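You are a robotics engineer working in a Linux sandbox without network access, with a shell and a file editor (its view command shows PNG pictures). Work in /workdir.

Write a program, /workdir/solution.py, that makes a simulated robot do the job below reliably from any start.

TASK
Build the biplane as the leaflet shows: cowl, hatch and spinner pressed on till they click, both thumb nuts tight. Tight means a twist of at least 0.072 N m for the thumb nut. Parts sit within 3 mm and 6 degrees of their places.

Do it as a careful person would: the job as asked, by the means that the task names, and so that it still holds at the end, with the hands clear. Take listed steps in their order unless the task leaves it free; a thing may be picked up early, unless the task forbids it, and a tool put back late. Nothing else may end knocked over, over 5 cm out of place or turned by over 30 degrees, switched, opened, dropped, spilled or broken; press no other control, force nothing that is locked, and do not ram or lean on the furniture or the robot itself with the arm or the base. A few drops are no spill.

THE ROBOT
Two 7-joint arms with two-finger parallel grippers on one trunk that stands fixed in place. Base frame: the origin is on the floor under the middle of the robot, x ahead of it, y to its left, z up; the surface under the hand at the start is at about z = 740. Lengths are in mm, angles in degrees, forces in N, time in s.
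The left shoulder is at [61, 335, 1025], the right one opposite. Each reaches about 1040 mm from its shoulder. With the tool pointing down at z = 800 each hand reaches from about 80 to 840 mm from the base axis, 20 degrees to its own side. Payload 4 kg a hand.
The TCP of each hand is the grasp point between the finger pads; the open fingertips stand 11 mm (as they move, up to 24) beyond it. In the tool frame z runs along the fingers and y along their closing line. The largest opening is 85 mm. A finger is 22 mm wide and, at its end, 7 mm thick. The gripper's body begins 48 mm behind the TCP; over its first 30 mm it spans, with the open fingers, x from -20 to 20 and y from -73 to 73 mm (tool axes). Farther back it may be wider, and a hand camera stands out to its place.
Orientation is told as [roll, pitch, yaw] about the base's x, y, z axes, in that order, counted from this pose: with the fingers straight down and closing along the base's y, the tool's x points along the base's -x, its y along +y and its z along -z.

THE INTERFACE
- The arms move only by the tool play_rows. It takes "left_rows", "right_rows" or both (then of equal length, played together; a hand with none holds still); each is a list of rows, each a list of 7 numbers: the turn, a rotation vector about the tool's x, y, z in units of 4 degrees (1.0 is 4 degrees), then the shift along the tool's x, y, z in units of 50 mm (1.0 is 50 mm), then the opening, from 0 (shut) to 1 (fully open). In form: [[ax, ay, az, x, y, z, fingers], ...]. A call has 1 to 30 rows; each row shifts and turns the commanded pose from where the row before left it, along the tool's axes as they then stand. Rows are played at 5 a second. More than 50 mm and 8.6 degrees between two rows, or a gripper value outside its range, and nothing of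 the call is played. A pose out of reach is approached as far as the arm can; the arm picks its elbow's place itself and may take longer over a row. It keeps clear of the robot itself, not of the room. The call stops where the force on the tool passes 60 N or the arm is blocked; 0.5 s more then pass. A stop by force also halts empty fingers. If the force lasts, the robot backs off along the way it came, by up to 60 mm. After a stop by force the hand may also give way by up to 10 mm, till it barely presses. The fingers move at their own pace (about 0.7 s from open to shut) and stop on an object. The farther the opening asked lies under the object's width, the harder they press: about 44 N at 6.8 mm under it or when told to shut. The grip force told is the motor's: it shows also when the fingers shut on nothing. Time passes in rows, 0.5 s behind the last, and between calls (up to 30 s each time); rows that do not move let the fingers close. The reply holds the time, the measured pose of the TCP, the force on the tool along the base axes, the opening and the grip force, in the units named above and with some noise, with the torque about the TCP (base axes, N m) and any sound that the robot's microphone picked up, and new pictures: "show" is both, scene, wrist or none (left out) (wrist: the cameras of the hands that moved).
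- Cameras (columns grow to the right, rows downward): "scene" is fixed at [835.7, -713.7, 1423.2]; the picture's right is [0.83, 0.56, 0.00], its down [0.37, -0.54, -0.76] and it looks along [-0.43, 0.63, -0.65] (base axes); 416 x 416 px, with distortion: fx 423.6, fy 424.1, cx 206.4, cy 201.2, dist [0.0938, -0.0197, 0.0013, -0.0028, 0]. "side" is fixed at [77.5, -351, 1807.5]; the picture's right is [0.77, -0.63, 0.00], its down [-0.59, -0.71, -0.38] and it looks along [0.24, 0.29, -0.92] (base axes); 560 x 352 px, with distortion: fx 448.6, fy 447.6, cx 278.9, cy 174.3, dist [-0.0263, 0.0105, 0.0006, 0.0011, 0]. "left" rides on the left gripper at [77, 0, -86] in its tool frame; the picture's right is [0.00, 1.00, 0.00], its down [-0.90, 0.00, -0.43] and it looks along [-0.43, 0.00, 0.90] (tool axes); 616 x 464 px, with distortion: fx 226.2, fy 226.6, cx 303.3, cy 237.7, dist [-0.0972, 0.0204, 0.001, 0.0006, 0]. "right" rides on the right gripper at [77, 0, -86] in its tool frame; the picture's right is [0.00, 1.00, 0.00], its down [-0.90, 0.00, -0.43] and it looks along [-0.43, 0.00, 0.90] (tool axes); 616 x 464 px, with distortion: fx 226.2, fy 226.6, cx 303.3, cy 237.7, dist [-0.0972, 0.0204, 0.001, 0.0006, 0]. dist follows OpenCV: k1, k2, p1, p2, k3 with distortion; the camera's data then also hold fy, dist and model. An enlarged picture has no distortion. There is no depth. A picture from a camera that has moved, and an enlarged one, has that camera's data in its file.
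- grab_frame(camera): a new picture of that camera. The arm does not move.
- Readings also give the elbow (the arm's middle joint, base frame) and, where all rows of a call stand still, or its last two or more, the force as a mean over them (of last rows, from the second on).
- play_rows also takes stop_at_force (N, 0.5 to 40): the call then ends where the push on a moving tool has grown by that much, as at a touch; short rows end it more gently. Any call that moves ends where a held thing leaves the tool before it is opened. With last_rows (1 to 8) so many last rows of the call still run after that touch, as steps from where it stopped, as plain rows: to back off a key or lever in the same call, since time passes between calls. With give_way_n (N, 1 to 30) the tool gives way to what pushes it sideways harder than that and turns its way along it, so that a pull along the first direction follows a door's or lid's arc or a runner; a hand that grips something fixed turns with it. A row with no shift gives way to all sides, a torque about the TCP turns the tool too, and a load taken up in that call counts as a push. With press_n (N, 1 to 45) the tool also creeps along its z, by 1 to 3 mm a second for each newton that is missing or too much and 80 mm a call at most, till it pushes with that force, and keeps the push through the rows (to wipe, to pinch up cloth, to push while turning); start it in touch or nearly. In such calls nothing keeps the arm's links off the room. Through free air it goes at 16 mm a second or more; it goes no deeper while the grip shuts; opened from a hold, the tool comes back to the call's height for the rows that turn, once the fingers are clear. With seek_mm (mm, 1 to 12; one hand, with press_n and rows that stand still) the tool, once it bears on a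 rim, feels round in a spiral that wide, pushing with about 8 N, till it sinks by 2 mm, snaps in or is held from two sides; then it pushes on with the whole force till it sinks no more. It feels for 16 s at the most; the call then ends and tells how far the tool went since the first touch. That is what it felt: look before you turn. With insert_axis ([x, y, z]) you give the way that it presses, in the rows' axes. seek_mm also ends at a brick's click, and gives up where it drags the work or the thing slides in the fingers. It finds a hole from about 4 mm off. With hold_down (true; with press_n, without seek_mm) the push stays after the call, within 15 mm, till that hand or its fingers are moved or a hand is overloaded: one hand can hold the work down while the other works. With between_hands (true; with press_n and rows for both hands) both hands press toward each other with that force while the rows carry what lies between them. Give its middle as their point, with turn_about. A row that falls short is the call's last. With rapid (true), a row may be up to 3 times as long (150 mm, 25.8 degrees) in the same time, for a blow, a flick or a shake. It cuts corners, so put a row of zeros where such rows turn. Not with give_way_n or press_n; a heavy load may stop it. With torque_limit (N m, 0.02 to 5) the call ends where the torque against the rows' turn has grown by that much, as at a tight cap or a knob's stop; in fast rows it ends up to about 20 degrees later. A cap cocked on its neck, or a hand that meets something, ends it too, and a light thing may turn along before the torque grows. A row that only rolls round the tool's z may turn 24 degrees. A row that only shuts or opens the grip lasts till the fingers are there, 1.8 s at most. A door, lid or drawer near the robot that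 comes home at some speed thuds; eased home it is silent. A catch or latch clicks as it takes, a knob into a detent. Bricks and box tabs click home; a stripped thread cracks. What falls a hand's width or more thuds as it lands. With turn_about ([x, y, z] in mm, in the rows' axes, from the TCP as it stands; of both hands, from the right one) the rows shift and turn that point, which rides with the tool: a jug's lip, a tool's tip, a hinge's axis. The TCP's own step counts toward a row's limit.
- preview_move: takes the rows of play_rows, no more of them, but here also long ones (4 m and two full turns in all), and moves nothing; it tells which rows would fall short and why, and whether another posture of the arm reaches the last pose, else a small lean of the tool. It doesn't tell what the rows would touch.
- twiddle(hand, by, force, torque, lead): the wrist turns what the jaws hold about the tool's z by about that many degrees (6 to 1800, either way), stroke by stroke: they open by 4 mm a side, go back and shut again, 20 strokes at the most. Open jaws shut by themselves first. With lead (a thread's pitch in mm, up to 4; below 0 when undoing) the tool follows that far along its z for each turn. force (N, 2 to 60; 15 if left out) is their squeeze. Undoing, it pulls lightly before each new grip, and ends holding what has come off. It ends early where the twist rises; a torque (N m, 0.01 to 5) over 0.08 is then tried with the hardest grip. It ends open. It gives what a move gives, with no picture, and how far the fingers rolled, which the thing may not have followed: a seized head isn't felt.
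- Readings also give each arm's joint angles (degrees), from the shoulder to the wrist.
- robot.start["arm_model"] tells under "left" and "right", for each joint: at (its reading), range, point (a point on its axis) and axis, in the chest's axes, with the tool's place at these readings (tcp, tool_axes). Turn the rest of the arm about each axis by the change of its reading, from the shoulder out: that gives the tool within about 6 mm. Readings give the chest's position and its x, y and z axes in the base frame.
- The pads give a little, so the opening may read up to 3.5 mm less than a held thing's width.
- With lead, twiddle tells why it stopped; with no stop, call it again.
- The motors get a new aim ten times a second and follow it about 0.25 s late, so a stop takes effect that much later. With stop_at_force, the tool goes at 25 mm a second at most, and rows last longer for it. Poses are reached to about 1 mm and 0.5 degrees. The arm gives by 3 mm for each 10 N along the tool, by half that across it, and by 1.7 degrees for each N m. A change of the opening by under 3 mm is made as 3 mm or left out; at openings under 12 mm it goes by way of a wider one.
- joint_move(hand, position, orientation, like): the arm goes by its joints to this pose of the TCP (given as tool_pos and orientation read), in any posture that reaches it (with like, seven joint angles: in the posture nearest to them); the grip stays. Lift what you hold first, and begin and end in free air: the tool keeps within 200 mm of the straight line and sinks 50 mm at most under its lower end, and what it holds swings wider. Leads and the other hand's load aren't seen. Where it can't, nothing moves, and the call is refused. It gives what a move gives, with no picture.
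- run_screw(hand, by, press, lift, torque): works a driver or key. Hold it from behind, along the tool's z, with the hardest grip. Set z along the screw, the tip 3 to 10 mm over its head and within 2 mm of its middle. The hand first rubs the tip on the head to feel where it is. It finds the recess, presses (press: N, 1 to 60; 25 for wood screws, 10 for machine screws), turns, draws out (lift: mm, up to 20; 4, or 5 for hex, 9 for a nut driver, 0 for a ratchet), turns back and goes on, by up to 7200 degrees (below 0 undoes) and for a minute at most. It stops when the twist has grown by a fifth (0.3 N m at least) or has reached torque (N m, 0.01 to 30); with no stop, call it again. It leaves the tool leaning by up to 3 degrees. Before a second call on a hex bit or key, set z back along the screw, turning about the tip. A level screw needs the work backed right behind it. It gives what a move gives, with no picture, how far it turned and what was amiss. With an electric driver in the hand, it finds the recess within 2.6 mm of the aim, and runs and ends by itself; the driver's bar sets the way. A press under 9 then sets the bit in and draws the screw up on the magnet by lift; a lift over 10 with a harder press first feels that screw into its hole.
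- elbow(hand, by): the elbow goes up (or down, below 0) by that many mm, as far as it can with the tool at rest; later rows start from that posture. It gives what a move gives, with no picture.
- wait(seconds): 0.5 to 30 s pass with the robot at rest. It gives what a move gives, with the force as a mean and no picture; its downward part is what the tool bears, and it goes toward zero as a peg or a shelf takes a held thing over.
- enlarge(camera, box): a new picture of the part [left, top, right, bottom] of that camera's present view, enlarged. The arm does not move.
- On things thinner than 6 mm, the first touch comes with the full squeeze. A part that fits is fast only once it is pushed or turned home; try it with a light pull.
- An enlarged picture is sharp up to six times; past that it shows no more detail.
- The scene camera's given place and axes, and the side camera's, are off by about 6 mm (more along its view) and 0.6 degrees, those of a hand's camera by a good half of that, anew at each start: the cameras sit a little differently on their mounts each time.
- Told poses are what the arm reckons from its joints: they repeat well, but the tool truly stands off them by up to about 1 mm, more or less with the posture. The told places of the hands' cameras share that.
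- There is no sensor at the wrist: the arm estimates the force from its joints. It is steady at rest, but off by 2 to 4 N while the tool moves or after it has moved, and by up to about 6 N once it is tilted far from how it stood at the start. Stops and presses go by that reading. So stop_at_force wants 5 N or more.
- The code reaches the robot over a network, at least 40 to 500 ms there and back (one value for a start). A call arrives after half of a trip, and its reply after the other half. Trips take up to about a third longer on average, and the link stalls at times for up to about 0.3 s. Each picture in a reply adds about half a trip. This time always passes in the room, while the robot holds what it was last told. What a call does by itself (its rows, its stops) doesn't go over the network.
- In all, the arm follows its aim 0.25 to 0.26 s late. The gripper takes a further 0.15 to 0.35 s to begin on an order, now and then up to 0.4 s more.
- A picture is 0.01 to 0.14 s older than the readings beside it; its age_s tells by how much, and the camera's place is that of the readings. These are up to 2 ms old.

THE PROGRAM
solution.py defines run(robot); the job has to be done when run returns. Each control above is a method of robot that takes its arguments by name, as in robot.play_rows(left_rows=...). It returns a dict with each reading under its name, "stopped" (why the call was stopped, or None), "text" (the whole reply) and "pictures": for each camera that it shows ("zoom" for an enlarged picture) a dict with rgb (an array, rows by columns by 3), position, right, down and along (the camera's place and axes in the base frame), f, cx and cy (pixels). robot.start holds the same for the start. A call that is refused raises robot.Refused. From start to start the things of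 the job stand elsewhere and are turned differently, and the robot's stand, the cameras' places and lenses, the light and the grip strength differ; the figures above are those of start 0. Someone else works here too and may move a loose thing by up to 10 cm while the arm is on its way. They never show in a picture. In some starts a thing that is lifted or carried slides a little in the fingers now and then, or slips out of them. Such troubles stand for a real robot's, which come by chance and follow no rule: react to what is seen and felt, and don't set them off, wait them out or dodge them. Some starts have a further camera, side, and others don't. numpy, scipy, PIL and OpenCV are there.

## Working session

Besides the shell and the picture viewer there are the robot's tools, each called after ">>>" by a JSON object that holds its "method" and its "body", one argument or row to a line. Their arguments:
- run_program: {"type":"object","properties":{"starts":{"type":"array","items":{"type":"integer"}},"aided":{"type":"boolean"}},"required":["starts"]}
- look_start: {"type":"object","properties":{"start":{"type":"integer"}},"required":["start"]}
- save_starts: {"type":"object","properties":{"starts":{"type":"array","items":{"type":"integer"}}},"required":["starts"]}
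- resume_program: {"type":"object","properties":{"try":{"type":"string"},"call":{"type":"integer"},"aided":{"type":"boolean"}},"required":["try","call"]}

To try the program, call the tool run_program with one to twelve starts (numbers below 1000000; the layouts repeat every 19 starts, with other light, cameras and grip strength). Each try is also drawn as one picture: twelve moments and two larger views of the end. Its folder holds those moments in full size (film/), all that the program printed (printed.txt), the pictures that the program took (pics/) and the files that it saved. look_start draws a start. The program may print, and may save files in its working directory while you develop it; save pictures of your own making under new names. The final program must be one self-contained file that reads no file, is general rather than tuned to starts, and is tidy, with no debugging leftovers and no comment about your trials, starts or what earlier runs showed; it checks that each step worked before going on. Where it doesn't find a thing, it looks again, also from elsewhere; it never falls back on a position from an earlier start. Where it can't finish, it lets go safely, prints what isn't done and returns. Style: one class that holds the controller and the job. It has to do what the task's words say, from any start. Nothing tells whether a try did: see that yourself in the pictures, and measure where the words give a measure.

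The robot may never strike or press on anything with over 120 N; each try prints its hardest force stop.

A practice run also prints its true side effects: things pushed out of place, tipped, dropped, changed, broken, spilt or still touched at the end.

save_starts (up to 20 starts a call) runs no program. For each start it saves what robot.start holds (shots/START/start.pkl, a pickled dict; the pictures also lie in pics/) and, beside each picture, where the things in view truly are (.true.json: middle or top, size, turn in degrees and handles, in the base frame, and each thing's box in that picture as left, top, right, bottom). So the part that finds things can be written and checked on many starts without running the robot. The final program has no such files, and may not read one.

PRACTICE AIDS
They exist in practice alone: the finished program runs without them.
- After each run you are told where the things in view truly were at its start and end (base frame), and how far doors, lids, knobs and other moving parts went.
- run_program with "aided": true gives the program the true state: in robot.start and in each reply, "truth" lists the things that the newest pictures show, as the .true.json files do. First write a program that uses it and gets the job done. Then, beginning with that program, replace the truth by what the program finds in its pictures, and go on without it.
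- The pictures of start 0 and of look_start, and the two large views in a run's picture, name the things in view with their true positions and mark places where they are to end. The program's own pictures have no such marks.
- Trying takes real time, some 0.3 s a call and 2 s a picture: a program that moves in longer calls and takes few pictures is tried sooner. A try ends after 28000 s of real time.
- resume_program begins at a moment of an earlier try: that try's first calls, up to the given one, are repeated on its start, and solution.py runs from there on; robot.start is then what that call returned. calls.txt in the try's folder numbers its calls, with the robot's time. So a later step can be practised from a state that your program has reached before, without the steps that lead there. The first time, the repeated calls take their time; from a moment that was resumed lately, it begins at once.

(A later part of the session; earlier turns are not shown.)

```bash
cd /workdir && wc -l src/*.py && cat mk.sh && cat src/a_geom.py src/b_motion.py
```

```text
   616 src/a_geom.py
   174 src/b_motion.py
   275 src/c_vision.py
   212 src/d_search.py
   543 src/e_handle.py
   187 src/f_job.py
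  2007 total
#!/bin/bash
cd /workdir; if [ -z "$1" ]; then cat src/*.py > solution.py; else cat src/*.py dev/debug.py $1 > solution.py; fi; python3 -m py_compile solution.py
"""Builds the biplane kit as its leaflet shows.

Every part is found by fitting a model of its edges to the hand cameras' pictures: before it is
gripped, again in the fingers, and once more after it has been let go on the plane.

Poses are 4 x 4 matrices, lengths are in mm and angles in degrees.  The board's frame has its origin
on the mat under the middle of the two wing studs, x towards the plane's tail and z up.  A part's own
frame has the board's axes when the part sits on the plane.
"""
from collections import namedtuple
from functools import lru_cache
from itertools import islice, product, zip_longest

import cv2
import numpy as np
from scipy.linalg import null_space
from scipy.ndimage import gaussian_filter1d
from scipy.optimize import least_squares
from scipy.spatial import ConvexHull, Delaunay
from scipy.spatial.transform import Rotation

inv = np.linalg.inv
norm = np.linalg.norm


# ---------------------------------------------------------------------------------------- poses

def frame(x=0.0, y=0.0, z=0.0, yaw=0.0, pitch=0.0, roll=0.0):
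    pose = np.eye(4)
    pose[:3, :3] = Rotation.from_euler("xyz", [roll, pitch, yaw], degrees=True).as_matrix()
    pose[:3, 3] = x, y, z
    return pose


def from_step(step):
    """The pose of a shift and a rotation vector, six numbers."""
    pose = np.eye(4)
    pose[:3, :3] = Rotation.from_rotvec(step[3:], degrees=True).as_matrix()
    pose[:3, 3] = step[:3]
    return pose


def to_step(pose):
    return np.r_[pose[:3, 3], Rotation.from_matrix(pose[:3, :3]).as_rotvec(degrees=True)]


def apply(pose, points):
    return np.asarray(points, float) @ pose[:3, :3].T + pose[:3, 3]


def shifted(pose, shift):
    """The pose moved along the axes of the frame that it is given in."""
    return frame(*shift) @ pose


def raised(pose, height):
    return shifted(pose, (0, 0, height))


def wrap(angle):
    return (angle + 180) % 360 - 180


def heading(pose):
    """The turn of a pose about the vertical, with its lean taken out."""
    return np.degrees(np.arctan2(pose[1, 0] - pose[0, 1], pose[0, 0] + pose[1, 1]))


def levelled(pose):
    return frame(*pose[:3, 3], heading(pose))


def angle_between(a, b):
    return np.degrees(np.arccos(np.clip(np.dot(a, b), -1, 1)))


DOWN = frame(pitch=180)     # the tool with its fingers straight down, closing along y


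# --------------------------------------------------------------------------------------- shapes

# edges: sharp edges and printed lines; rounds: point clouds of curved bodies, seen by their
# outlines; bodies, solids: the corners and the face planes of convex bodies, which hide things and are
# in the hand's way; tints: its colours, before a "|" those that it is looked for by.
Shape = namedtuple("Shape", "edges rounds solids corners bodies tints")

# The logarithms of red and of blue over green, less those of the mat.
TINTS = {"mat": (0, 0), "table": (0.08, 0.32), "grey": (0.2, 0.13), "wood": (0.32, -0.12), "gold": (0.33, -0.55),
         "yellow": (0.42, -1.15), "red": (1.05, -0.1), "green": (-0.22, -0.28), "blue": (-0.1, 0.58)}


def shape(edges=(), rounds=(), bodies=(), tints=" ".join(TINTS)):
    solids = [np.unique(ConvexHull(body).equations.round(4), axis=0) for body in bodies]
    edges = np.concatenate(edges) if len(edges) else np.zeros((0, 2, 3))
    return Shape(edges, list(rounds), solids, np.concatenate(bodies), bodies, tints)


def line(points, closed=False):
    points = np.array(points, float)
    segments = np.stack([points, np.roll(points, -1, axis=0)], axis=1)
    return segments if closed else segments[:-1]


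def rect(x0, x1, y0, y1, z):
    return line([(x0, y0, z), (x1, y0, z), (x1, y1, z), (x0, y1, z)], True)


def box(x0, x1, y0, y1, z0, z1):
    return np.array(list(product((x0, x1), (y0, y1), (z0, z1))), float)


def ring(centre, radius, axis=2, count=24):
    angles = (np.arange(count) + 0.5) * 2 * np.pi / count
    points = np.zeros((count, 3))
    points[:, [i for i in range(3) if i != axis]] = np.c_[np.cos(angles), np.sin(angles)]
    return points * radius * (1 + 3.3 / count ** 2) + centre


def circle(centre, radius, axis=2, count=24):
    return line(ring(centre, radius, axis, count), True)


def turned(profile, axis, centre=(0, 0, 0), count=24):
    """A round body from (place along the axis, radius) pairs."""
    return np.concatenate([ring(centre + np.eye(3)[axis] * at, r, axis, count) for at, r in profile])


def prism(outline, axis, low, high):
    """The corners of an outline drawn out along an axis."""
    return np.concatenate([np.insert(np.array(outline, float), axis, at, axis=1) for at in (low, high)])


def prism_edges(outline, axis, low, high):
    near, far = np.split(prism(outline, axis, low, high), 2)
    return np.concatenate([line(near, True), line(far, True), np.stack([near, far], axis=1)])


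def mirrored(points):
    """The points and their mirror images in y."""
    return np.concatenate([points, np.array(points) * (1, -1, 1)])


def both_sides(bodies):
    return bodies + [body * (1, -1, 1) for body in bodies]


def fingertip(width):
    """How far the fingertips stand beyond the TCP at this opening."""
    return 24.3 + 57.15 * (np.sqrt(1 - (width / 114.3 - 0.09) ** 2) - 0.996)


def hand_boxes(width):
    """The gripper at this opening, with its camera and wrist, in the tool's frame."""
    half, tip = width / 2, fingertip(width)
    finger = [(-11, 11, half, half + 7.5, tip - 37.5, tip),
              (-11.5, 11.5, half + 4, half + 13.5, tip - 40, tip - 5),
              (-15, 15, max(half - 4, 0), half + 31, tip - 52, tip - 38),
              (-20, 20, 0, max(half + 32, 62), -95, min(tip - 50, -48))]
    other = [(x0, x1, -y1, -y0, z0, z1) for x0, x1, y0, y1, z0, z1 in finger]
    return finger + other + [(-56, 40, -40, 40, -170, -80), (64, 101, -24, 24, -120, -79),
                             (-48, 84, -48, 48, -260, -120)]


@lru_cache
def hand_shape(width, count=8):
    """The gripper's shape; with a count of None also that of its camera and wrist."""
    return shape(bodies=[box(*limits) for limits in hand_boxes(width)[:count]])


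@lru_cache
def hand_points(width):
    """Points on the hand's surface, closest together on the fingers."""
    clouds = []
    for limits in hand_boxes(width):
        spacing = 3 if limits[5] > -10 else 8
        axes = [np.linspace(a, b, int((b - a) / spacing) + 2) for a, b in np.reshape(limits, (3, 2))]
        grid = np.stack(np.meshgrid(*axes), axis=-1).reshape(-1, 3)
        clouds.append(grid[((grid == limits[::2]) | (grid == limits[1::2])).any(axis=1)])
    return np.concatenate(clouds)


def hands_apart(one, other, margin=2.5):
    """Whether two hands with these grips on one part can both open."""
    points = apply(one.tool, hand_points(round(one.width) + 10))
    return all(clearance(points, [(hand_shape(round(other.width) + gap, None), other.tool)], 3) >= margin
               for gap in (0, 16))


def surface_points(body):
    """A shape's corners and points along its edges."""
    shares = np.linspace(0, 1, 12)[:, None, None]
    return np.r_[body.corners, (body.edges[:, 0] * shares + body.edges[:, 1] * (1 - shares)).reshape(-1, 3)]


def centroid(body):
    cells = np.concatenate([cloud[Delaunay(cloud).simplices] for cloud in body.bodies])
    return np.average(cells.mean(axis=1), axis=0, weights=np.abs(np.linalg.det(cells[:, 1:] - cells[:, :1])))


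def hidden(points, eye, things):
    """Which of the points cannot be seen from the eye for the (shape, pose) things."""
    result = np.zeros(len(points), bool)
    for body, pose in things:
        back = inv(pose)
        local = apply(back, points)
        rays = apply(back, eye) - local
        for planes in body.solids:
            outside = local @ planes[:, :3].T + planes[:, 3] + 0.25
            slope = rays @ planes[:, :3].T
            slope[np.abs(slope) < 1e-9] = 1e-9
            crossing = -outside / slope
            enter = np.where(slope < 0, crossing, 0).max(axis=1)
            leave = np.where(slope > 0, crossing, 1).min(axis=1)
            result |= np.maximum(enter, 0) < np.minimum(leave, 1)
    return result


def clearance(points, things, enough=25.0):
    """The least distance from the points to the (shape, pose) things; below 0 inside one."""
    least = enough
    for body, pose in things:
        local = apply(inv(pose), points)
        near = (local > body.corners.min(axis=0) - enough) & (local < body.corners.max(axis=0) + enough)
        local = local[near.all(axis=1)]
        for planes in body.solids if len(local) else ():
            least = min(least, (local @ planes[:, :3].T + planes[:, 3]).max(axis=1).min())
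    return least


# -------------------------------------------------------------------------------------- the kit

def fuselage_shape():
    deck = [(-58, 0), (-58, 15.5), (-62.7, 15.5), (-62.7, 11.8), (-65.9, 11.8), (-65.9, 18.9),
            (95.7, 18.9), (143.2, 12), (182.1, 12), (182.1, 0)]
    side = [line([(x, y, 60) for x, y in deck]),
            line([(-65.9, 18.9, 60), (-65.9, 18.9, 22), (95.7, 18.9, 22)]),
            line([(-16.9, 19, 25.5), (19.9, 19, 25.5), (19.9, 19, 32.4), (-16.9, 19, 32.4)], True)]
    top = [rect(-53.5, -24.5, -15.5, 15.5, 63), rect(-51.5, -26.5, -10.5, 10.5, 63),
           rect(40.5, 87.5, -15.5, 15.5, 63), rect(43.5, 84.5, -9.5, 9.5, 63),
           rect(-14, 14, -33, 33, 111.8), rect(154.6, 177.6, -2.5, 2.5, 60)]
    pillars = [np.r_[box(x - 2, x + 2, 12, 16, 60, 61), box(at - 2, at + 2, 24, 28, 108, 109)]
               for x, at in ((-15, -9), (24, 9))]
    bodies = [box(-65.9, 95.7, -18.9, 18.9, 22, 60), box(-14, 14, -33, 33, 108.7, 111.8),
              np.r_[box(95, 95.7, -18.9, 18.9, 22, 60), box(143, 143.2, -12, 12, 44, 60)],
              box(143, 182.1, -12, 12, 44, 60), box(-53.5, -24.5, -15.5, 15.5, 60, 63),
              box(40.5, 87.5, -15.5, 15.5, 60, 63), box(152, 182, -8, 8, 0, 44)]
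    bodies += both_sides(pillars + [box(-2.5, 2.5, 21.5, 26.5, 111, 128), box(146, 150, 6, 10, 60, 68),
                                    box(-73, -27, 39, 61, 0, 8), box(-68, -32, 44, 56, 0, 36),
                                    np.r_[box(-62, -36, 0, 19, 20, 26), box(-52, -48, 44, 45, 16, 20)]])
    return shape([mirrored(np.concatenate(side))] + top, bodies=bodies, tints="red wood grey")


def stands_shape():
    bodies = [box(-33, -14.5, 218, 252, 0, 6), box(-47, -33, 228, 242, 0, 5),
              box(-14.5, -4, 330, 340, 0, 36), box(-52, -41, -345, -335, 0, 36),
              box(143, 181, 170, 187, 0, 11)]
    bodies += both_sides([box(82, 112, 127, 143, 0, 8)])
    bodies += [box(x0, x1, y - 6, y + 6, 0, 12) for x0, x1, y in (
        (55, 111, 268), (55, 111, 342), (132, 196, 258), (132, 196, 344), (52, 116, -258),
        (52, 116, -344), (132, 196, -160), (132, 196, -320))]
    return shape(bodies=bodies, tints="wood gold grey")


def block_shape(length, width, height, tints):
    def outline(inset, z):
        return rect(inset - length / 2, length / 2 - inset, inset - width / 2, width / 2 - inset, z)

    foot, waist, top = outline(2, 0), outline(0, 2), outline(0.2, height - 0.25)
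    uprights = np.stack([outline(0.15, 2)[:, 0], top[:, 0]], axis=1)
    return shape([foot, waist, top, uprights], [], [np.r_[foot[:, 0], waist[:, 0], top[:, 0]]], tints)


def cover_shape(length, marks, tints, dome=()):
    half = [(19, 0), (19, 10.4), (17, 14.6), (13, 18)]
    outline = half + [(-y, z) for y, z in half[::-1]]
    ends = -length / 2, length / 2
    edges = prism_edges(outline, 0, *ends)
    edges = edges[~(edges[:, :, 2] == 10.4).all(axis=1)]
    return shape([edges, *marks], [], [prism(outline, 0, *ends), *dome], tints)


def hatch_shape():
    foot = ring((0, 0, 18), np.array([23.1, 11, 0]))
    dome = np.r_[foot, ring((0, 0, 24), np.array([16, 7.5, 0]), count=12), [(0, 0, 27)]]
    return cover_shape(54, [line(foot, True)], "red | grey blue table", [dome])


def cowl_shape():
    return cover_shape(36, [rect(x - 0.8, x + 0.8, -8, 8, 18) for x in (-9, -3, 3, 9)], "grey wood mat")


def motor_shape():
    plate = [(-15, -16), (15, -16), (15, 16), (-15, 16)]
    can = turned([(-9, 11), (-24, 11), (-26, 10)], 0)
    collar = turned([(-26, 5), (-29, 5)], 0)
    shaft = turned([(-29, 2), (-41, 2), (-42, 1.1)], 0, count=12)
    return shape([prism_edges(plate, 0, -4, 0), circle((-26, 0, 0), 10, 0)], [can, collar, shaft],
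                 [prism(plate, 0, -4, 0), can, collar, shaft, turned([(-4, 9), (-9, 9)], 0)], "gold wood | yellow grey")


def propeller_shape():
    hub = turned([(0, 6.75), (-8, 6.75)], 0)
    chords = np.array([(3.7, 8, 3.1), (3.6, 15, 5.4), (2.3, 23, 6.5), (1.4, 31, 5.1), (0.8, 37, 3.4), (0.5, 40, 1.7)])
    blades = [np.r_[chords, chords[::-1] * (-1, 1, -1)] * (1, end, end) - (4, 0, 0) for end in (1, -1)]
    return shape([line(blade) for blade in blades], [hub],
                 [hub, *(np.r_[blade, blade + (0.3, 0, 0)] for blade in blades)], "grey wood")


def spinner_shape():
    cone = turned([(0, 8), (-7.5, 8), (-11.5, 7), (-15, 5), (-17.3, 2.6), (-18.3, 0.6)], 0)
    return shape([], [cone], [cone], "yellow")


def tailplane_shape():
    half = [(-6, 14), (3.2, 49.2), (5.5, 53.2), (12, 57.6), (18, 58), (27.7, 57.7), (33.4, 52.8),
            (36, 48.4)]
    outline = half + [(x, -y) for x, y in half[::-1]]
    marks = [circle((0, 8, 5), 2.5, count=12), line([(5, 36, 5), (34, 36, 5)]),
             line([(5, 46, 5), (34, 46, 5)])]
    faces = [line(corners, True) for corners in np.split(prism(outline, 2, 0, 5), 2)]
    return shape(faces + [mirrored(np.concatenate(marks)), rect(6.6, 29.4, -2.3, 2.3, 5)],
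                 [], [prism(outline, 2, 0, 5)], "yellow red | grey")


def fin_shape():
    blade = [(-15.6, 0), (-17.8, 1.2), (-18.5, 3.1), (0.8, 43.1), (8, 47.8), (17, 47.8), (24.2, 37.7),
             (25.1, 14.2), (22.4, 1.8), (20.2, 0)]
    tab = [(11, 0), (11, -9.5), (9.5, -11), (-9.5, -11), (-11, -9.5), (-11, 0)]
    return shape([prism_edges(blade + tab, 1, -2, 2)], [], [prism(blade, 1, -2, 2), prism(tab, 1, -2, 2)],
                 "red | wood grey")


AEROFOIL = [(-24, 3.4), (-22.5, 5.1), (-19, 7), (-13, 8), (8, 8), (21, 5.9), (34.1, 2.4)]


def wing_body(root, tip):
    section = np.array(AEROFOIL + [(34, 0), (-22, 0)])
    stations = [(root, 1), (tip - 17, 1), (tip - 9, 0.93), (tip - 3, 0.7), (tip, 0.3)]
    return np.concatenate([np.insert((section - (3, 3)) * size + (3, 3), 1, y, axis=1)
                           for y, size in stations])


def wing_ribs(places):
    return [line([(x, y, z) for x, z in AEROFOIL]) for y in places]


def lower_wing_shape(side):
    flip = np.array([1, side, 1])
    body = prism(AEROFOIL + [(34, 0), (-22, 0)], 1, 0, 114)
< truncated lines 360-488 >
...95.3, 0, 44), "motor", AFT, 5,
                    [Hold(frame(-3.75), 16, (3.75, 1), 6, -8.75)], [frame(roll=roll) for roll in range(0, 360, 30)],
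                    short=3, click=19),
    "tailplane": Part(tailplane_shape(), frame(70.5, 305, 12), frame(148, 0, 60), "fuselage", DOWNWARD, 8,
                      chord_holds((15, 0, 2.5), 90, 42, (11, 2.5), 1.5, 25), ONE_WAY, (42, 0, 0)),
    "fin": Part(fin_shape(), frame(163.2, 178.6, 11), frame(166.3, 0, 66), "tailplane", DOWNWARD, 12,
                [Hold(frame(5, 0, 25), 4, (12, 15), 7), Hold(frame(z=-5, yaw=90, pitch=90), 22, (4.5, 2), 2, 7.5)],
                ONE_WAY),
    "left wing": lower_wing(1, frame(158.7, 239.3, 12)),
    "right wing": lower_wing(-1, frame(79, -239.2, 12)),
    "left strut": strut(1),
    "right strut": strut(-1),
    "upper wing": Part(upper_wing_shape(), frame(159, -240, 12), frame(0, 0, 112), "fuselage", DOWNWARD, 16.5,
                       chord_holds((5, 0, 2), 90, 58, (20, 2), 6.2, 45), ONE_WAY, (-62, 35, 0), short=7),
    "left nut": thumb_nut(1),
    "right nut": thumb_nut(-1),
}


def is_nut(name):
    return name.endswith("nut")


def is_flat(name):
    return name.endswith(("wing", "tailplane", "fin", "strut"))


def shape_of(what):
    return PARTS[what].shape if what in PARTS else FUSELAGE


def middle_of(name):
    corners = PARTS[name].shape.corners
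    return (corners.min(axis=0) + corners.max(axis=0)) / 2


def middle_at(name, pose):
    return apply(pose, middle_of(name))


def size_of(name):
    return 2 * norm(PARTS[name].shape.corners - middle_of(name), axis=1).max()


def turn_between(name, a, b):
    """The least angle between two poses of a part."""
    cosine = max(np.trace((a @ turn)[:3, :3].T @ b[:3, :3]) - 1 for turn in PARTS[name].alike) / 2
    return np.degrees(np.arccos(np.clip(cosine, -1, 1)))


@lru_cache
def grips_of(name):
    """All grips on a part in which the fingers are clear of the rest of it."""
    part, grips = PARTS[name], []
    for rank, hold in enumerate(part.holds):
        fingers = hand_points(round(hold.width) + 3)
        fingers = fingers[fingers[:, 2] > fingertip(hold.width) - 37]
        grips += [grip._replace(cost=grip.cost + 25 * (rank > 0)) for grip in grips_on(hold)
                  if clearance(apply(grip.tool, fingers), [(part.shape, np.eye(4))], 1) > 0.5]
    return grips


def ups(name, pose):
    """The vertical in a part's frame, for each of the turns after which it is the same."""
    return np.array([(pose @ turn)[2, :3] for turn in PARTS[name].alike])


def awkwardness(name, pose):
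    """How far a part lies from the right way up, in degrees; more if it lies on a face of its best hold."""
    up = ups(name, pose)
    return np.min(angle_between(up, (0, 0, 1)) + 60 * np.abs(up @ PARTS[name].holds[0].pose[:3, 1]))


@lru_cache
def postures(name):
    """The poses in which a part can rest on the plane z = 0, with its centre of mass over the origin."""
    centre = centroid(PARTS[name].shape)
    corners = PARTS[name].shape.corners - centre
    faces = ConvexHull(corners).equations
    jolts = ring((0, 0, -np.cos(0.3)), np.sin(0.3))
    normals, found = [], []
    for *normal, offset in sorted(faces, key=lambda face: -face[3] - 8 * np.abs(face[:3]).max()):
        pose = frame(z=-offset)
        pose[:3, :3] = Rotation.align_vectors([DOWNWARD], [normal])[0].as_matrix()
        stable = (corners @ pose[:3, :3].T @ jolts.T).max(axis=0).min() > -offset - 0.1
        if stable and all(angle_between(normal, known) > 25 for known in normals):
            normals += [turn[:3, :3] @ normal for turn in PARTS[name].alike]
            found.append(pose @ frame(*-centre))
    return found


def ways_down(name, held, width):
    """The leans of the hand at which it can let go of a part on the plane z = 0, over the origin.  Each
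    is told as a cost, which counts how the part falls and how it comes to lie, and the part's pose."""
    ways = []
    for lean in (0, 15, -15, 30, -30, 45):
        tool = frame(pitch=lean) @ DOWN
        pose = tool @ held
        bottom = apply(pose, PARTS[name].shape.corners)[:, 2].min()
        lowest = min(bottom, apply(tool, hand_shape(round(width), None).corners)[:, 2].min())
        falls = [angle_between(ups(name, pose), posture[2, :3]).min() for posture in postures(name)]
        fall, posture = min(falls), postures(name)[np.argmin(falls)]
        cost = awkwardness(name, posture) + fall / 2 + 4 * max(0, fall - 25) + 3 * (bottom - lowest) + abs(lean) / 10
        ways.append((cost, shifted(pose, (*-middle_at(name, pose)[:2], -lowest))))
    return ways


def settled(name, pose):
    """The pose of a part at rest with the small lean taken out that only the fit has given it, and for
    a round one with its hold level."""
    if len(PARTS[name].alike) > 2:
        spins = (from_step(to_step(PARTS[name].alike[1]) * share) for share in np.linspace(-0.5, 0.5, 31))
        pose = min((pose @ spin for spin in spins), key=lambda each: awkwardness(name, each))
    for posture, turn in product(postures(name), PARTS[name].alike):
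        up = pose[:3, :3] @ (posture @ turn)[2, :3]
        if angle_between(up, (0, 0, 1)) < 4:
            change, middle = np.eye(4), frame(*middle_at(name, pose))
            change[:3, :3] = Rotation.align_vectors([(0, 0, 1)], [up])[0].as_matrix()
            return middle @ change @ inv(middle) @ pose
    return pose


# rgb: the picture; camera: its told pose; lens: fx, fy, cx, cy and distortion; tool, width: its hand
# then; hands: the (shape, pose) of both hands and what they held.
View = namedtuple("View", "hand rgb camera lens tool width hands")
# score: the share of the model's edge points that the pictures show; support: how many more they show
# than not; doubt: how far off it may be sideways.
Fit = namedtuple("Fit", "pose score support doubt", defaults=(0.0, -np.inf, np.inf))
# pose, target: the part's pose before and after; gap: how much wider than it the fingers come down.
Plan = namedtuple("Plan", "grip pose target gap")
# pose: the part's pose in the tool's frame; width: the opening at which the fingers stopped on it.
Load = namedtuple("Load", "name pose width")

HANDS = {"left": 1, "right": -1}
FULL_OPENING = 85.0
GOOD_FIT = 0.58
TOUCH = 6           # N
TIGHT = 0.14        # N m: twice what is asked, as the wrist feels it only roughly

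class BiplaneBuilder:
    """The controller and the job.  A step that goes wrong raises a RuntimeError, and is tried anew."""

    def __init__(self, robot):
        self.robot = robot
        self.reading = robot.start
        self.aim = {hand: self.tool(hand) for hand in HANDS}
        self.opening = {hand: FULL_OPENING for hand in HANDS}
        self.wide = {hand: robot.start["pictures"][hand] for hand in HANDS}
        self.told_mount = {hand: inv(self.tool(hand)) @ self.camera_pose(self.wide[hand]) for hand in HANDS}
        self.mount_error = {hand: np.eye(4) for hand in HANDS}
        self.board = None       # the board's pose
        self.plane = None       # the same for the fuselage, which has some play on the board
        self.poses = {}         # where the parts that are not in a hand were last seen
        self.lost = {}          # where to look first for a part that has been lost sight of
        self.held = {}          # hand: Load
        self.mounted = []
        self.clicked = False    # whether a click has been heard since it was last listened for
        self.fast = False       # whether the part in work has clicked on or got tight

    @staticmethod
    def require(condition, complaint):
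        if not condition:
            raise RuntimeError(complaint)

    @staticmethod
    def other(hand):
        return "right" if hand == "left" else "left"

    # ------------------------------------------------------------------------------- moving

    def tool(self, hand):
        roll, pitch, yaw = self.reading[hand + "_orientation"]
        return frame(*self.reading[hand + "_tool_pos"], yaw, pitch, roll) @ DOWN

    def width(self, hand):
        return self.reading[hand + "_grip_width"]

    def force(self, hand):
        return np.array(self.reading[hand + "_ft_force"])

    def note(self, reply):
        self.reading = reply
        self.clicked |= "snap" in (reply.get("heard") or "")

    def wait(self):
        self.note(self.robot.wait(seconds=0.5))

    def rows(self, hand, start, goal, step=40.0, turn=8.0, spin=None):
        """Rows along a straight line, turning by spin about the vertical (the short way if None)."""
        if spin is None:
            spin = wrap(heading(goal @ DOWN) - heading(start @ DOWN))
        lean = to_step(inv(frame(yaw=spin) @ start) @ goal)[3:]
        shift = goal[:3, 3] - start[:3, 3]
        count = int(max(1, np.ceil(norm(shift) / step), np.ceil((abs(spin) + norm(lean)) / turn)))
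        rows, before = [], start
        for share in np.arange(1, count + 1) / count:
            pose = frame(yaw=spin * share) @ start @ from_step(np.r_[0, 0, 0, lean * share])
            pose[:3, 3] = start[:3, 3] + shift * share
            change = to_step(inv(before) @ pose)
            rows.append([*(change[3:] / 4).tolist(), *(change[:3] / 50).tolist(),
                         self.opening[hand] / FULL_OPENING])
            before = pose
        return rows

    def play(self, hand, rows, goal, **options):
        """Plays rows that end at goal; False if the hand was stopped or fell short."""
        for first in range(0, len(rows), 30):
            self.note(self.robot.play_rows(**{hand + "_rows": rows[first:first + 30]}, **options))
            if self.reading["stopped"]:
                break
        miss = to_step(inv(goal) @ self.tool(hand))
        arrived = not self.reading["stopped"] and norm(miss[:3]) < 25 and norm(miss[3:]) < 5
        if not arrived:
            self.wait()
        self.aim[hand] = goal if arrived else self.tool(hand)
        if hand in self.held and self.width(hand) < self.held[hand].width / 2:
            name, held, _ = self.held.pop(hand)
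            self.lost[name] = middle_at(name, self.tool(hand) @ held)
            raise RuntimeError(f"the {name} slipped out of the fingers")
        return arrived

    def move(self, hand, goal, step=40.0, **options):
        start = self.aim[hand]
        if self.play(hand, self.rows(hand, start, goal, step), goal, **options):
            return True
        way = goal[:3, 3] - start[:3, 3]
        if "stop_at_force" in options and norm(way) > 1:
            share = (self.tool(hand)[:3, 3] - start[:3, 3]) @ way / (way @ way)
            self.aim[hand] = shifted(start, way * share)
        return False

    def rest(self, hand):
        """Lets a hand in free air come to rest, and learns from what it misses its aim by."""
        self.wait()
        miss = to_step(inv(self.aim[hand]) @ self.tool(hand))
        near = norm(miss[:3]) < 1.3 and norm(miss[3:]) < 0.6
        self.aim[hand] = self.aim[hand] @ from_step(miss * (0.5 if near else 1))

    def set_fingers(self, hand, width):
        self.opening[hand] = float(np.clip(width, 0, FULL_OPENING))
        self.play(hand, self.rows(hand, self.aim[hand], self.aim[hand]) * 3, self.aim[hand])

    def reaches(self, hand, legs):
        """Whether the arm can follow these (pose, spin) legs from where it is."""
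        rows, start = [], self.aim[hand]
        for goal, spin in legs:
            rows += self.rows(hand, start, goal, 1000, 45, spin)
            start = goal
        try:
            return "fall short" not in self.robot.preview_move(**{hand + "_rows": rows})["text"]
        except self.robot.Refused:
            return False

    def bearing(self, hand, pose):
        """The direction of a pose from the foot of this hand's arm."""
        foot = self.robot.start["arm_model"][hand]["point"][0]
        return np.degrees(np.arctan2(pose[1, 3] - foot[1], pose[0, 3] - foot[0]))

    def spins(self, hand, start, goal, roll):
        """The turns about the vertical that lead to goal, each with the last joint's expected angle."""
        short = wrap(heading(goal @ DOWN) - heading(start @ DOWN))
        swing = wrap(self.bearing(hand, goal) - self.bearing(hand, start))
        options = [(spin, roll + HANDS[hand] * (swing - spin)) for spin in (short, short - 360, short + 360)]
        options.sort(key=lambda option: max(abs(option[1]), 150) + abs(option[0]) / 12)
        return [option for option in options if abs(option[1]) < 250]

    def safe_height(self, hand, tools=()):
        """The TCP's height at which the hand and its load, as they are now and as they are in these poses,
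        pass over everything on the board."""
        corners = hand_shape(0, None).corners
        if hand in self.held:
            name, pose, _ = self.held[hand]
            corners = np.r_[corners, apply(pose, PARTS[name].shape.corners)]
        return self.board[2, 3] + 150 - min((corners @ tool[2, :3]).min() for tool in (self.aim[hand], *tools))

    def routes(self, hand, start, goal, roll):
        """The ways up, across and down to goal: their legs, and the last joint's expected angle."""
        height = self.safe_height(hand, (start, goal))
        above_start = raised(start, max(0, height - start[2, 3]))
        above_goal = raised(goal, max(0, height - goal[2, 3]))
        return [([(above_start, None), (above_goal, spin), (goal, None)], end)
                for spin, end in self.spins(hand, start, goal, roll)]

    def route(self, hand, goal, then=(), later=None):
        """Legs to goal, from where the poses in then and, by another route, later can be reached too."""
        for legs, roll in self.routes(hand, self.aim[hand], goal, self.reading[hand + "_joint angles"][6]):
            near = legs + [(pose, None) for pose in then]
            if self.reaches(hand, near) and (later is None or any(
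                    self.reaches(hand, near + more) for more, _ in self.routes(hand, near[-1][0], later, roll))):
                return legs
        return None

    def follow(self, hand, legs):
        rows, start = [], self.aim[hand]
        for goal, spin in legs:
            if spin or not np.allclose(start, goal):
                rows += self.rows(hand, start, goal, spin=spin)
            start = goal
        return self.play(hand, rows, start) if rows else True

    def travel(self, hand, goal, then=()):
        legs = self.route(hand, goal, then)
        return legs is not None and self.follow(hand, legs)

    def park(self, hand):
        """Takes a hand out of the other's way, with its camera facing the board's middle."""
        side, height = HANDS[hand], self.board[2, 3] + 280
        place = frame(440, self.board[1, 3] / 2 + side * 440, height)
        if norm((self.aim[hand] - place)[:3, 3]) < 20:
            return True
        return any(self.travel(hand, place @ frame(yaw=yaw) @ DOWN)
                   for yaw in (-side * 90, heading(self.aim[hand] @ DOWN), 180))
```

```bash
cd /workdir && sed -n 355,492p src/a_geom.py
```

```text
    return shape([edge * flip for edge in edges], [],
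                 [body * flip, wing_body(0, 131) * flip, tongue * flip], "yellow red wood | grey")


def upper_wing_shape():
    half = wing_ribs((134.2, 148.2)) + [
        rect(-10.8, 10.8, 104.8, 111.4, 8), circle((0, 24, 8), 2.65, count=12),
        line([(34.1, 0, 2.4), (34.1, 146, 2.4)]), line([(-24, 0, 3.4), (-24, 146, 3.4)])]
    return shape([mirrored(np.concatenate(half))], [], [mirrored(wing_body(0, 165))], "yellow red | grey")


def strut_shape():
    foot, head = [(14, 3), (9, 17)], [(9, 64), (14, 78)]
    lower_tab, upper_tab = [(8.5, -7), (10, -4.8), (10, 0)], [(10, 78), (10, 83.5)]
    flange = [(-12, -6), (12, -6), (12, 6), (-12, 6)]
    edges = [line([(end * x, y, z) for x, z in half])
             for half in (foot + head + upper_tab, lower_tab) for end in (1, -1) for y in (-2, 2)]
    edges += [prism_edges(flange, 2, 0, 3), rect(-8.5, 8.5, -0.75, 0.75, 86), rect(-8.5, 8.5, -0.75, 0.75, -7)]
    edges += [line([(x, -2, 78), (x, 2, 78)]) for x in (-14, 14)]
    flares = [prism([(end * x, z) for x, z in half for end in (1, -1)], 1, -2, 2) for half in (foot, head)]
    return shape(edges, [], [prism(flange, 2, 0, 3), box(-9, 9, -2, 2, -7, 86), *flares], "wood | grey")


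def nut_shape():
    knob, boss = turned([(4, 8.7), (13, 8.7)], 2), turned([(0, 7), (4, 7)], 2)
    rims = [circle((0, 0, z), radius) for z, radius in ((0, 3.4), (0, 7), (4, 7), (4, 8.5), (13, 8.5), (13, 2.6))]
    return shape(rims, [knob], [knob, boss], "grey wood")


FUSELAGE = fuselage_shape()
STANDS = stands_shape()
PROPELLER_DISC = shape(bodies=[turned([(0, 28), (-8, 28)], 0)])
TABLE_Z = -12
MAT_HEIGHT = 740.0 - TABLE_Z
# A little under the mat and the table, which the fingertips may brush.
GROUND = shape(bodies=[box(-151, 205, -410, 410, -40, -1.5), box(-900, 900, -900, 900, -60, TABLE_Z - 1.5)])
EASEL = shape(bodies=[prism([(222, TABLE_Z), (375, 275), (520, TABLE_Z)], 1, -240, 260)])


def beyond_mat(points):
    """How far points in the board's frame lie outside the mat; below 0 on it."""
    return np.maximum(np.abs(points[..., 0] - 27) - 178, np.abs(points[..., 1]) - 410)


# A pair of opposite faces for the pads.  pose: their middle, with y along the closing line; width: how
# far apart they are; face: half their size in x and z; reach: how far past it the fingertips may go;
# offset: where in x the pads had best have their middle.
Hold = namedtuple("Hold", "pose width face reach offset", defaults=(0,))
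# tool: the tool's pose in the part's frame; cost: what speaks against this grip.
Grip = namedtuple("Grip", "tool width cost")


def grips_on(hold):
    """The grips on a hold from every side, with the fingers slid along it and drawn back."""
    spots = np.array(list(product(np.linspace(-1, 1, 15), (0,), np.linspace(-1, 1, 15))))
    spots *= hold.face[0], 0, hold.face[1]
    for flip, lean, slide, back in product((0, 180), range(0, 360, 15), (0, -5, 5, -10, 10), range(0, 16, 2)):
        tips = frame(hold.offset, yaw=flip, pitch=lean) @ frame(slide, 0, back - hold.reach)
        x, _, z = apply(inv(tips), spots).T
        under = (np.abs(x) <= 11) & (z >= 0) & (z <= 37)
        if under.mean() >= min(0.45, 10 / hold.face[0] / hold.face[1]) and z[under].max() >= 3.5:
            yield Grip(hold.pose @ tips @ DOWN @ frame(z=-fingertip(hold.width)), hold.width, 1.2 * abs(slide) + back)


# stand: where the kit presents the part (None: it lies loose); seat: its place on the plane; onto: the
# thing that takes it; way, depth: the direction in which it goes in, and how far; holds: the first is
# the best to mount it by; alike: the turns after which it is the same; aside: the step from before its
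# seat to where it does not hide that; short: how far short of its seat a light push may leave it;
# beyond: how far past its seat that push aims (below 0 where the plane tips before a touch is felt);
# click: the most force to click it on, in N.
Part = namedtuple("Part", "shape stand seat onto way depth holds alike aside short beyond click",
                  defaults=((0, 0, 0), 2.2, 4, 0))
DOWNWARD, AFT = (0, 0, -1), (1, 0, 0)
PITCH, THREAD = 0.8, 4.6    # of the studs, and how far a nut is screwed down them
ONE_WAY, TWO_WAYS, TWO_SIDES = [np.eye(4)], [np.eye(4), frame(yaw=180)], [np.eye(4), frame(roll=180)]


def block(length, width, height, tints, seat):
    holds = [Hold(frame(z=height / 2), width, (length / 2, height / 2), height / 2 - 3),
             Hold(frame(z=height / 2, yaw=90), length, (width / 2, height / 2), height / 2 - 3),
             Hold(frame(z=height / 2, roll=90), height, (length / 2, width / 2), width / 2 - 3)]
    return Part(block_shape(length, width, height, tints), None, seat, "fuselage", DOWNWARD, 63 - seat[2, 3],
                holds, TWO_WAYS)


def cover(body, length, seat):
    holds = [Hold(frame(z=5.5), 38, (length / 2, 5), 3), Hold(frame(z=8, yaw=90), length, (17, 8), 5)]
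    return Part(body, None, seat, "fuselage", DOWNWARD, 14, holds, TWO_WAYS, short=2.9, click=24)


def chord_holds(middle, yaw, chord, face, reach, apart):
    """The holds across a wing: at its middle, and so far to either side that two hands have room."""
    return [Hold(frame(*middle, yaw) @ frame(aside), chord, face, reach) for aside in (0, -apart, apart)]


def lower_wing(side, stand):
    return Part(lower_wing_shape(side), stand, frame(0, 19 * side, 25), "fuselage", (0, -side, 0), 16.5,
                chord_holds((5, 68 * side, 2), -90 * side, 58, (20, 2), 6.2, 32), ONE_WAY, (-45, 10 * side, 45),
                short=3, beyond=9)


def strut(side):
    return Part(strut_shape(), frame(97, 135 * side, 8), frame(0, 108 * side, 33),
                "left wing" if side > 0 else "right wing", DOWNWARD, 7,
                [Hold(frame(z=55), 4, (9, 20), 13), Hold(frame(z=34, yaw=90), 18, (2, 17), 6)], TWO_WAYS,
                (40, 0, 15), beyond=-1)


def thumb_nut(side):
    return Part(nut_shape(), None, frame(0, 24 * side, 120), "upper wing", DOWNWARD, 8.5,
                [Hold(frame(z=8), 17.5, (1, 5), 4)], [frame(yaw=yaw) for yaw in range(0, 360, 30)], (30, 0, 0),
                short=THREAD + 2.2, beyond=0)


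PARTS = {       # in the leaflet's order
    "battery": block(40, 18, 24, "blue table | grey", frame(64, 0, 49)),
    "receiver": block(24, 20, 20, "green mat | grey", frame(-39, 0, 53)),
    "hatch": cover(hatch_shape(), 54, frame(64, 0, 60)),
    "cowl": cover(cowl_shape(), 36, frame(-39, 0, 60)),
    "motor": Part(motor_shape(), frame(-20.8, 235, 16), frame(-58.3, 0, 44), "fuselage", DOWNWARD, 32,
                  [Hold(frame(-16.5, roll=roll), 22, (7.5, 1), 6, -4.5) for roll in (0, 90)], TWO_SIDES, (32, 0, 20)),
    "propeller": Part(propeller_shape(), frame(-14.8, 335, 30), frame(-87.3, 0, 44), "motor", AFT, 13,
                      [Hold(frame(-4), 80, (1, 2), 7)], TWO_SIDES, short=3),
    "spinner": Part(spinner_shape(), frame(-52.2, -340, 30, pitch=-3.5), frame(-95.3, 0, 44), "motor", AFT, 5,
                    [Hold(frame(-3.75), 16, (3.75, 1), 6, -8.75)], [frame(roll=roll) for roll in range(0, 360, 30)],
                    short=3, click=19),
    "tailplane": Part(tailplane_shape(), frame(70.5, 305, 12), frame(148, 0, 60), "fuselage", DOWNWARD, 8,
                      chord_holds((15, 0, 2.5), 90, 42, (11, 2.5), 1.5, 25), ONE_WAY, (42, 0, 0)),
    "fin": Part(fin_shape(), frame(163.2, 178.6, 11), frame(166.3, 0, 66), "tailplane", DOWNWARD, 12,
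                [Hold(frame(5, 0, 25), 4, (12, 15), 7), Hold(frame(z=-5, yaw=90, pitch=90), 22, (4.5, 2), 2, 7.5)],
                ONE_WAY),
    "left wing": lower_wing(1, frame(158.7, 239.3, 12)),
    "right wing": lower_wing(-1, frame(79, -239.2, 12)),
    "left strut": strut(1),
    "right strut": strut(-1),
    "upper wing": Part(upper_wing_shape(), frame(159, -240, 12), frame(0, 0, 112), "fuselage", DOWNWARD, 16.5,
                       chord_holds((5, 0, 2), 90, 58, (20, 2), 6.2, 45), ONE_WAY, (-62, 35, 0), short=7),
    "left nut": thumb_nut(1),
```

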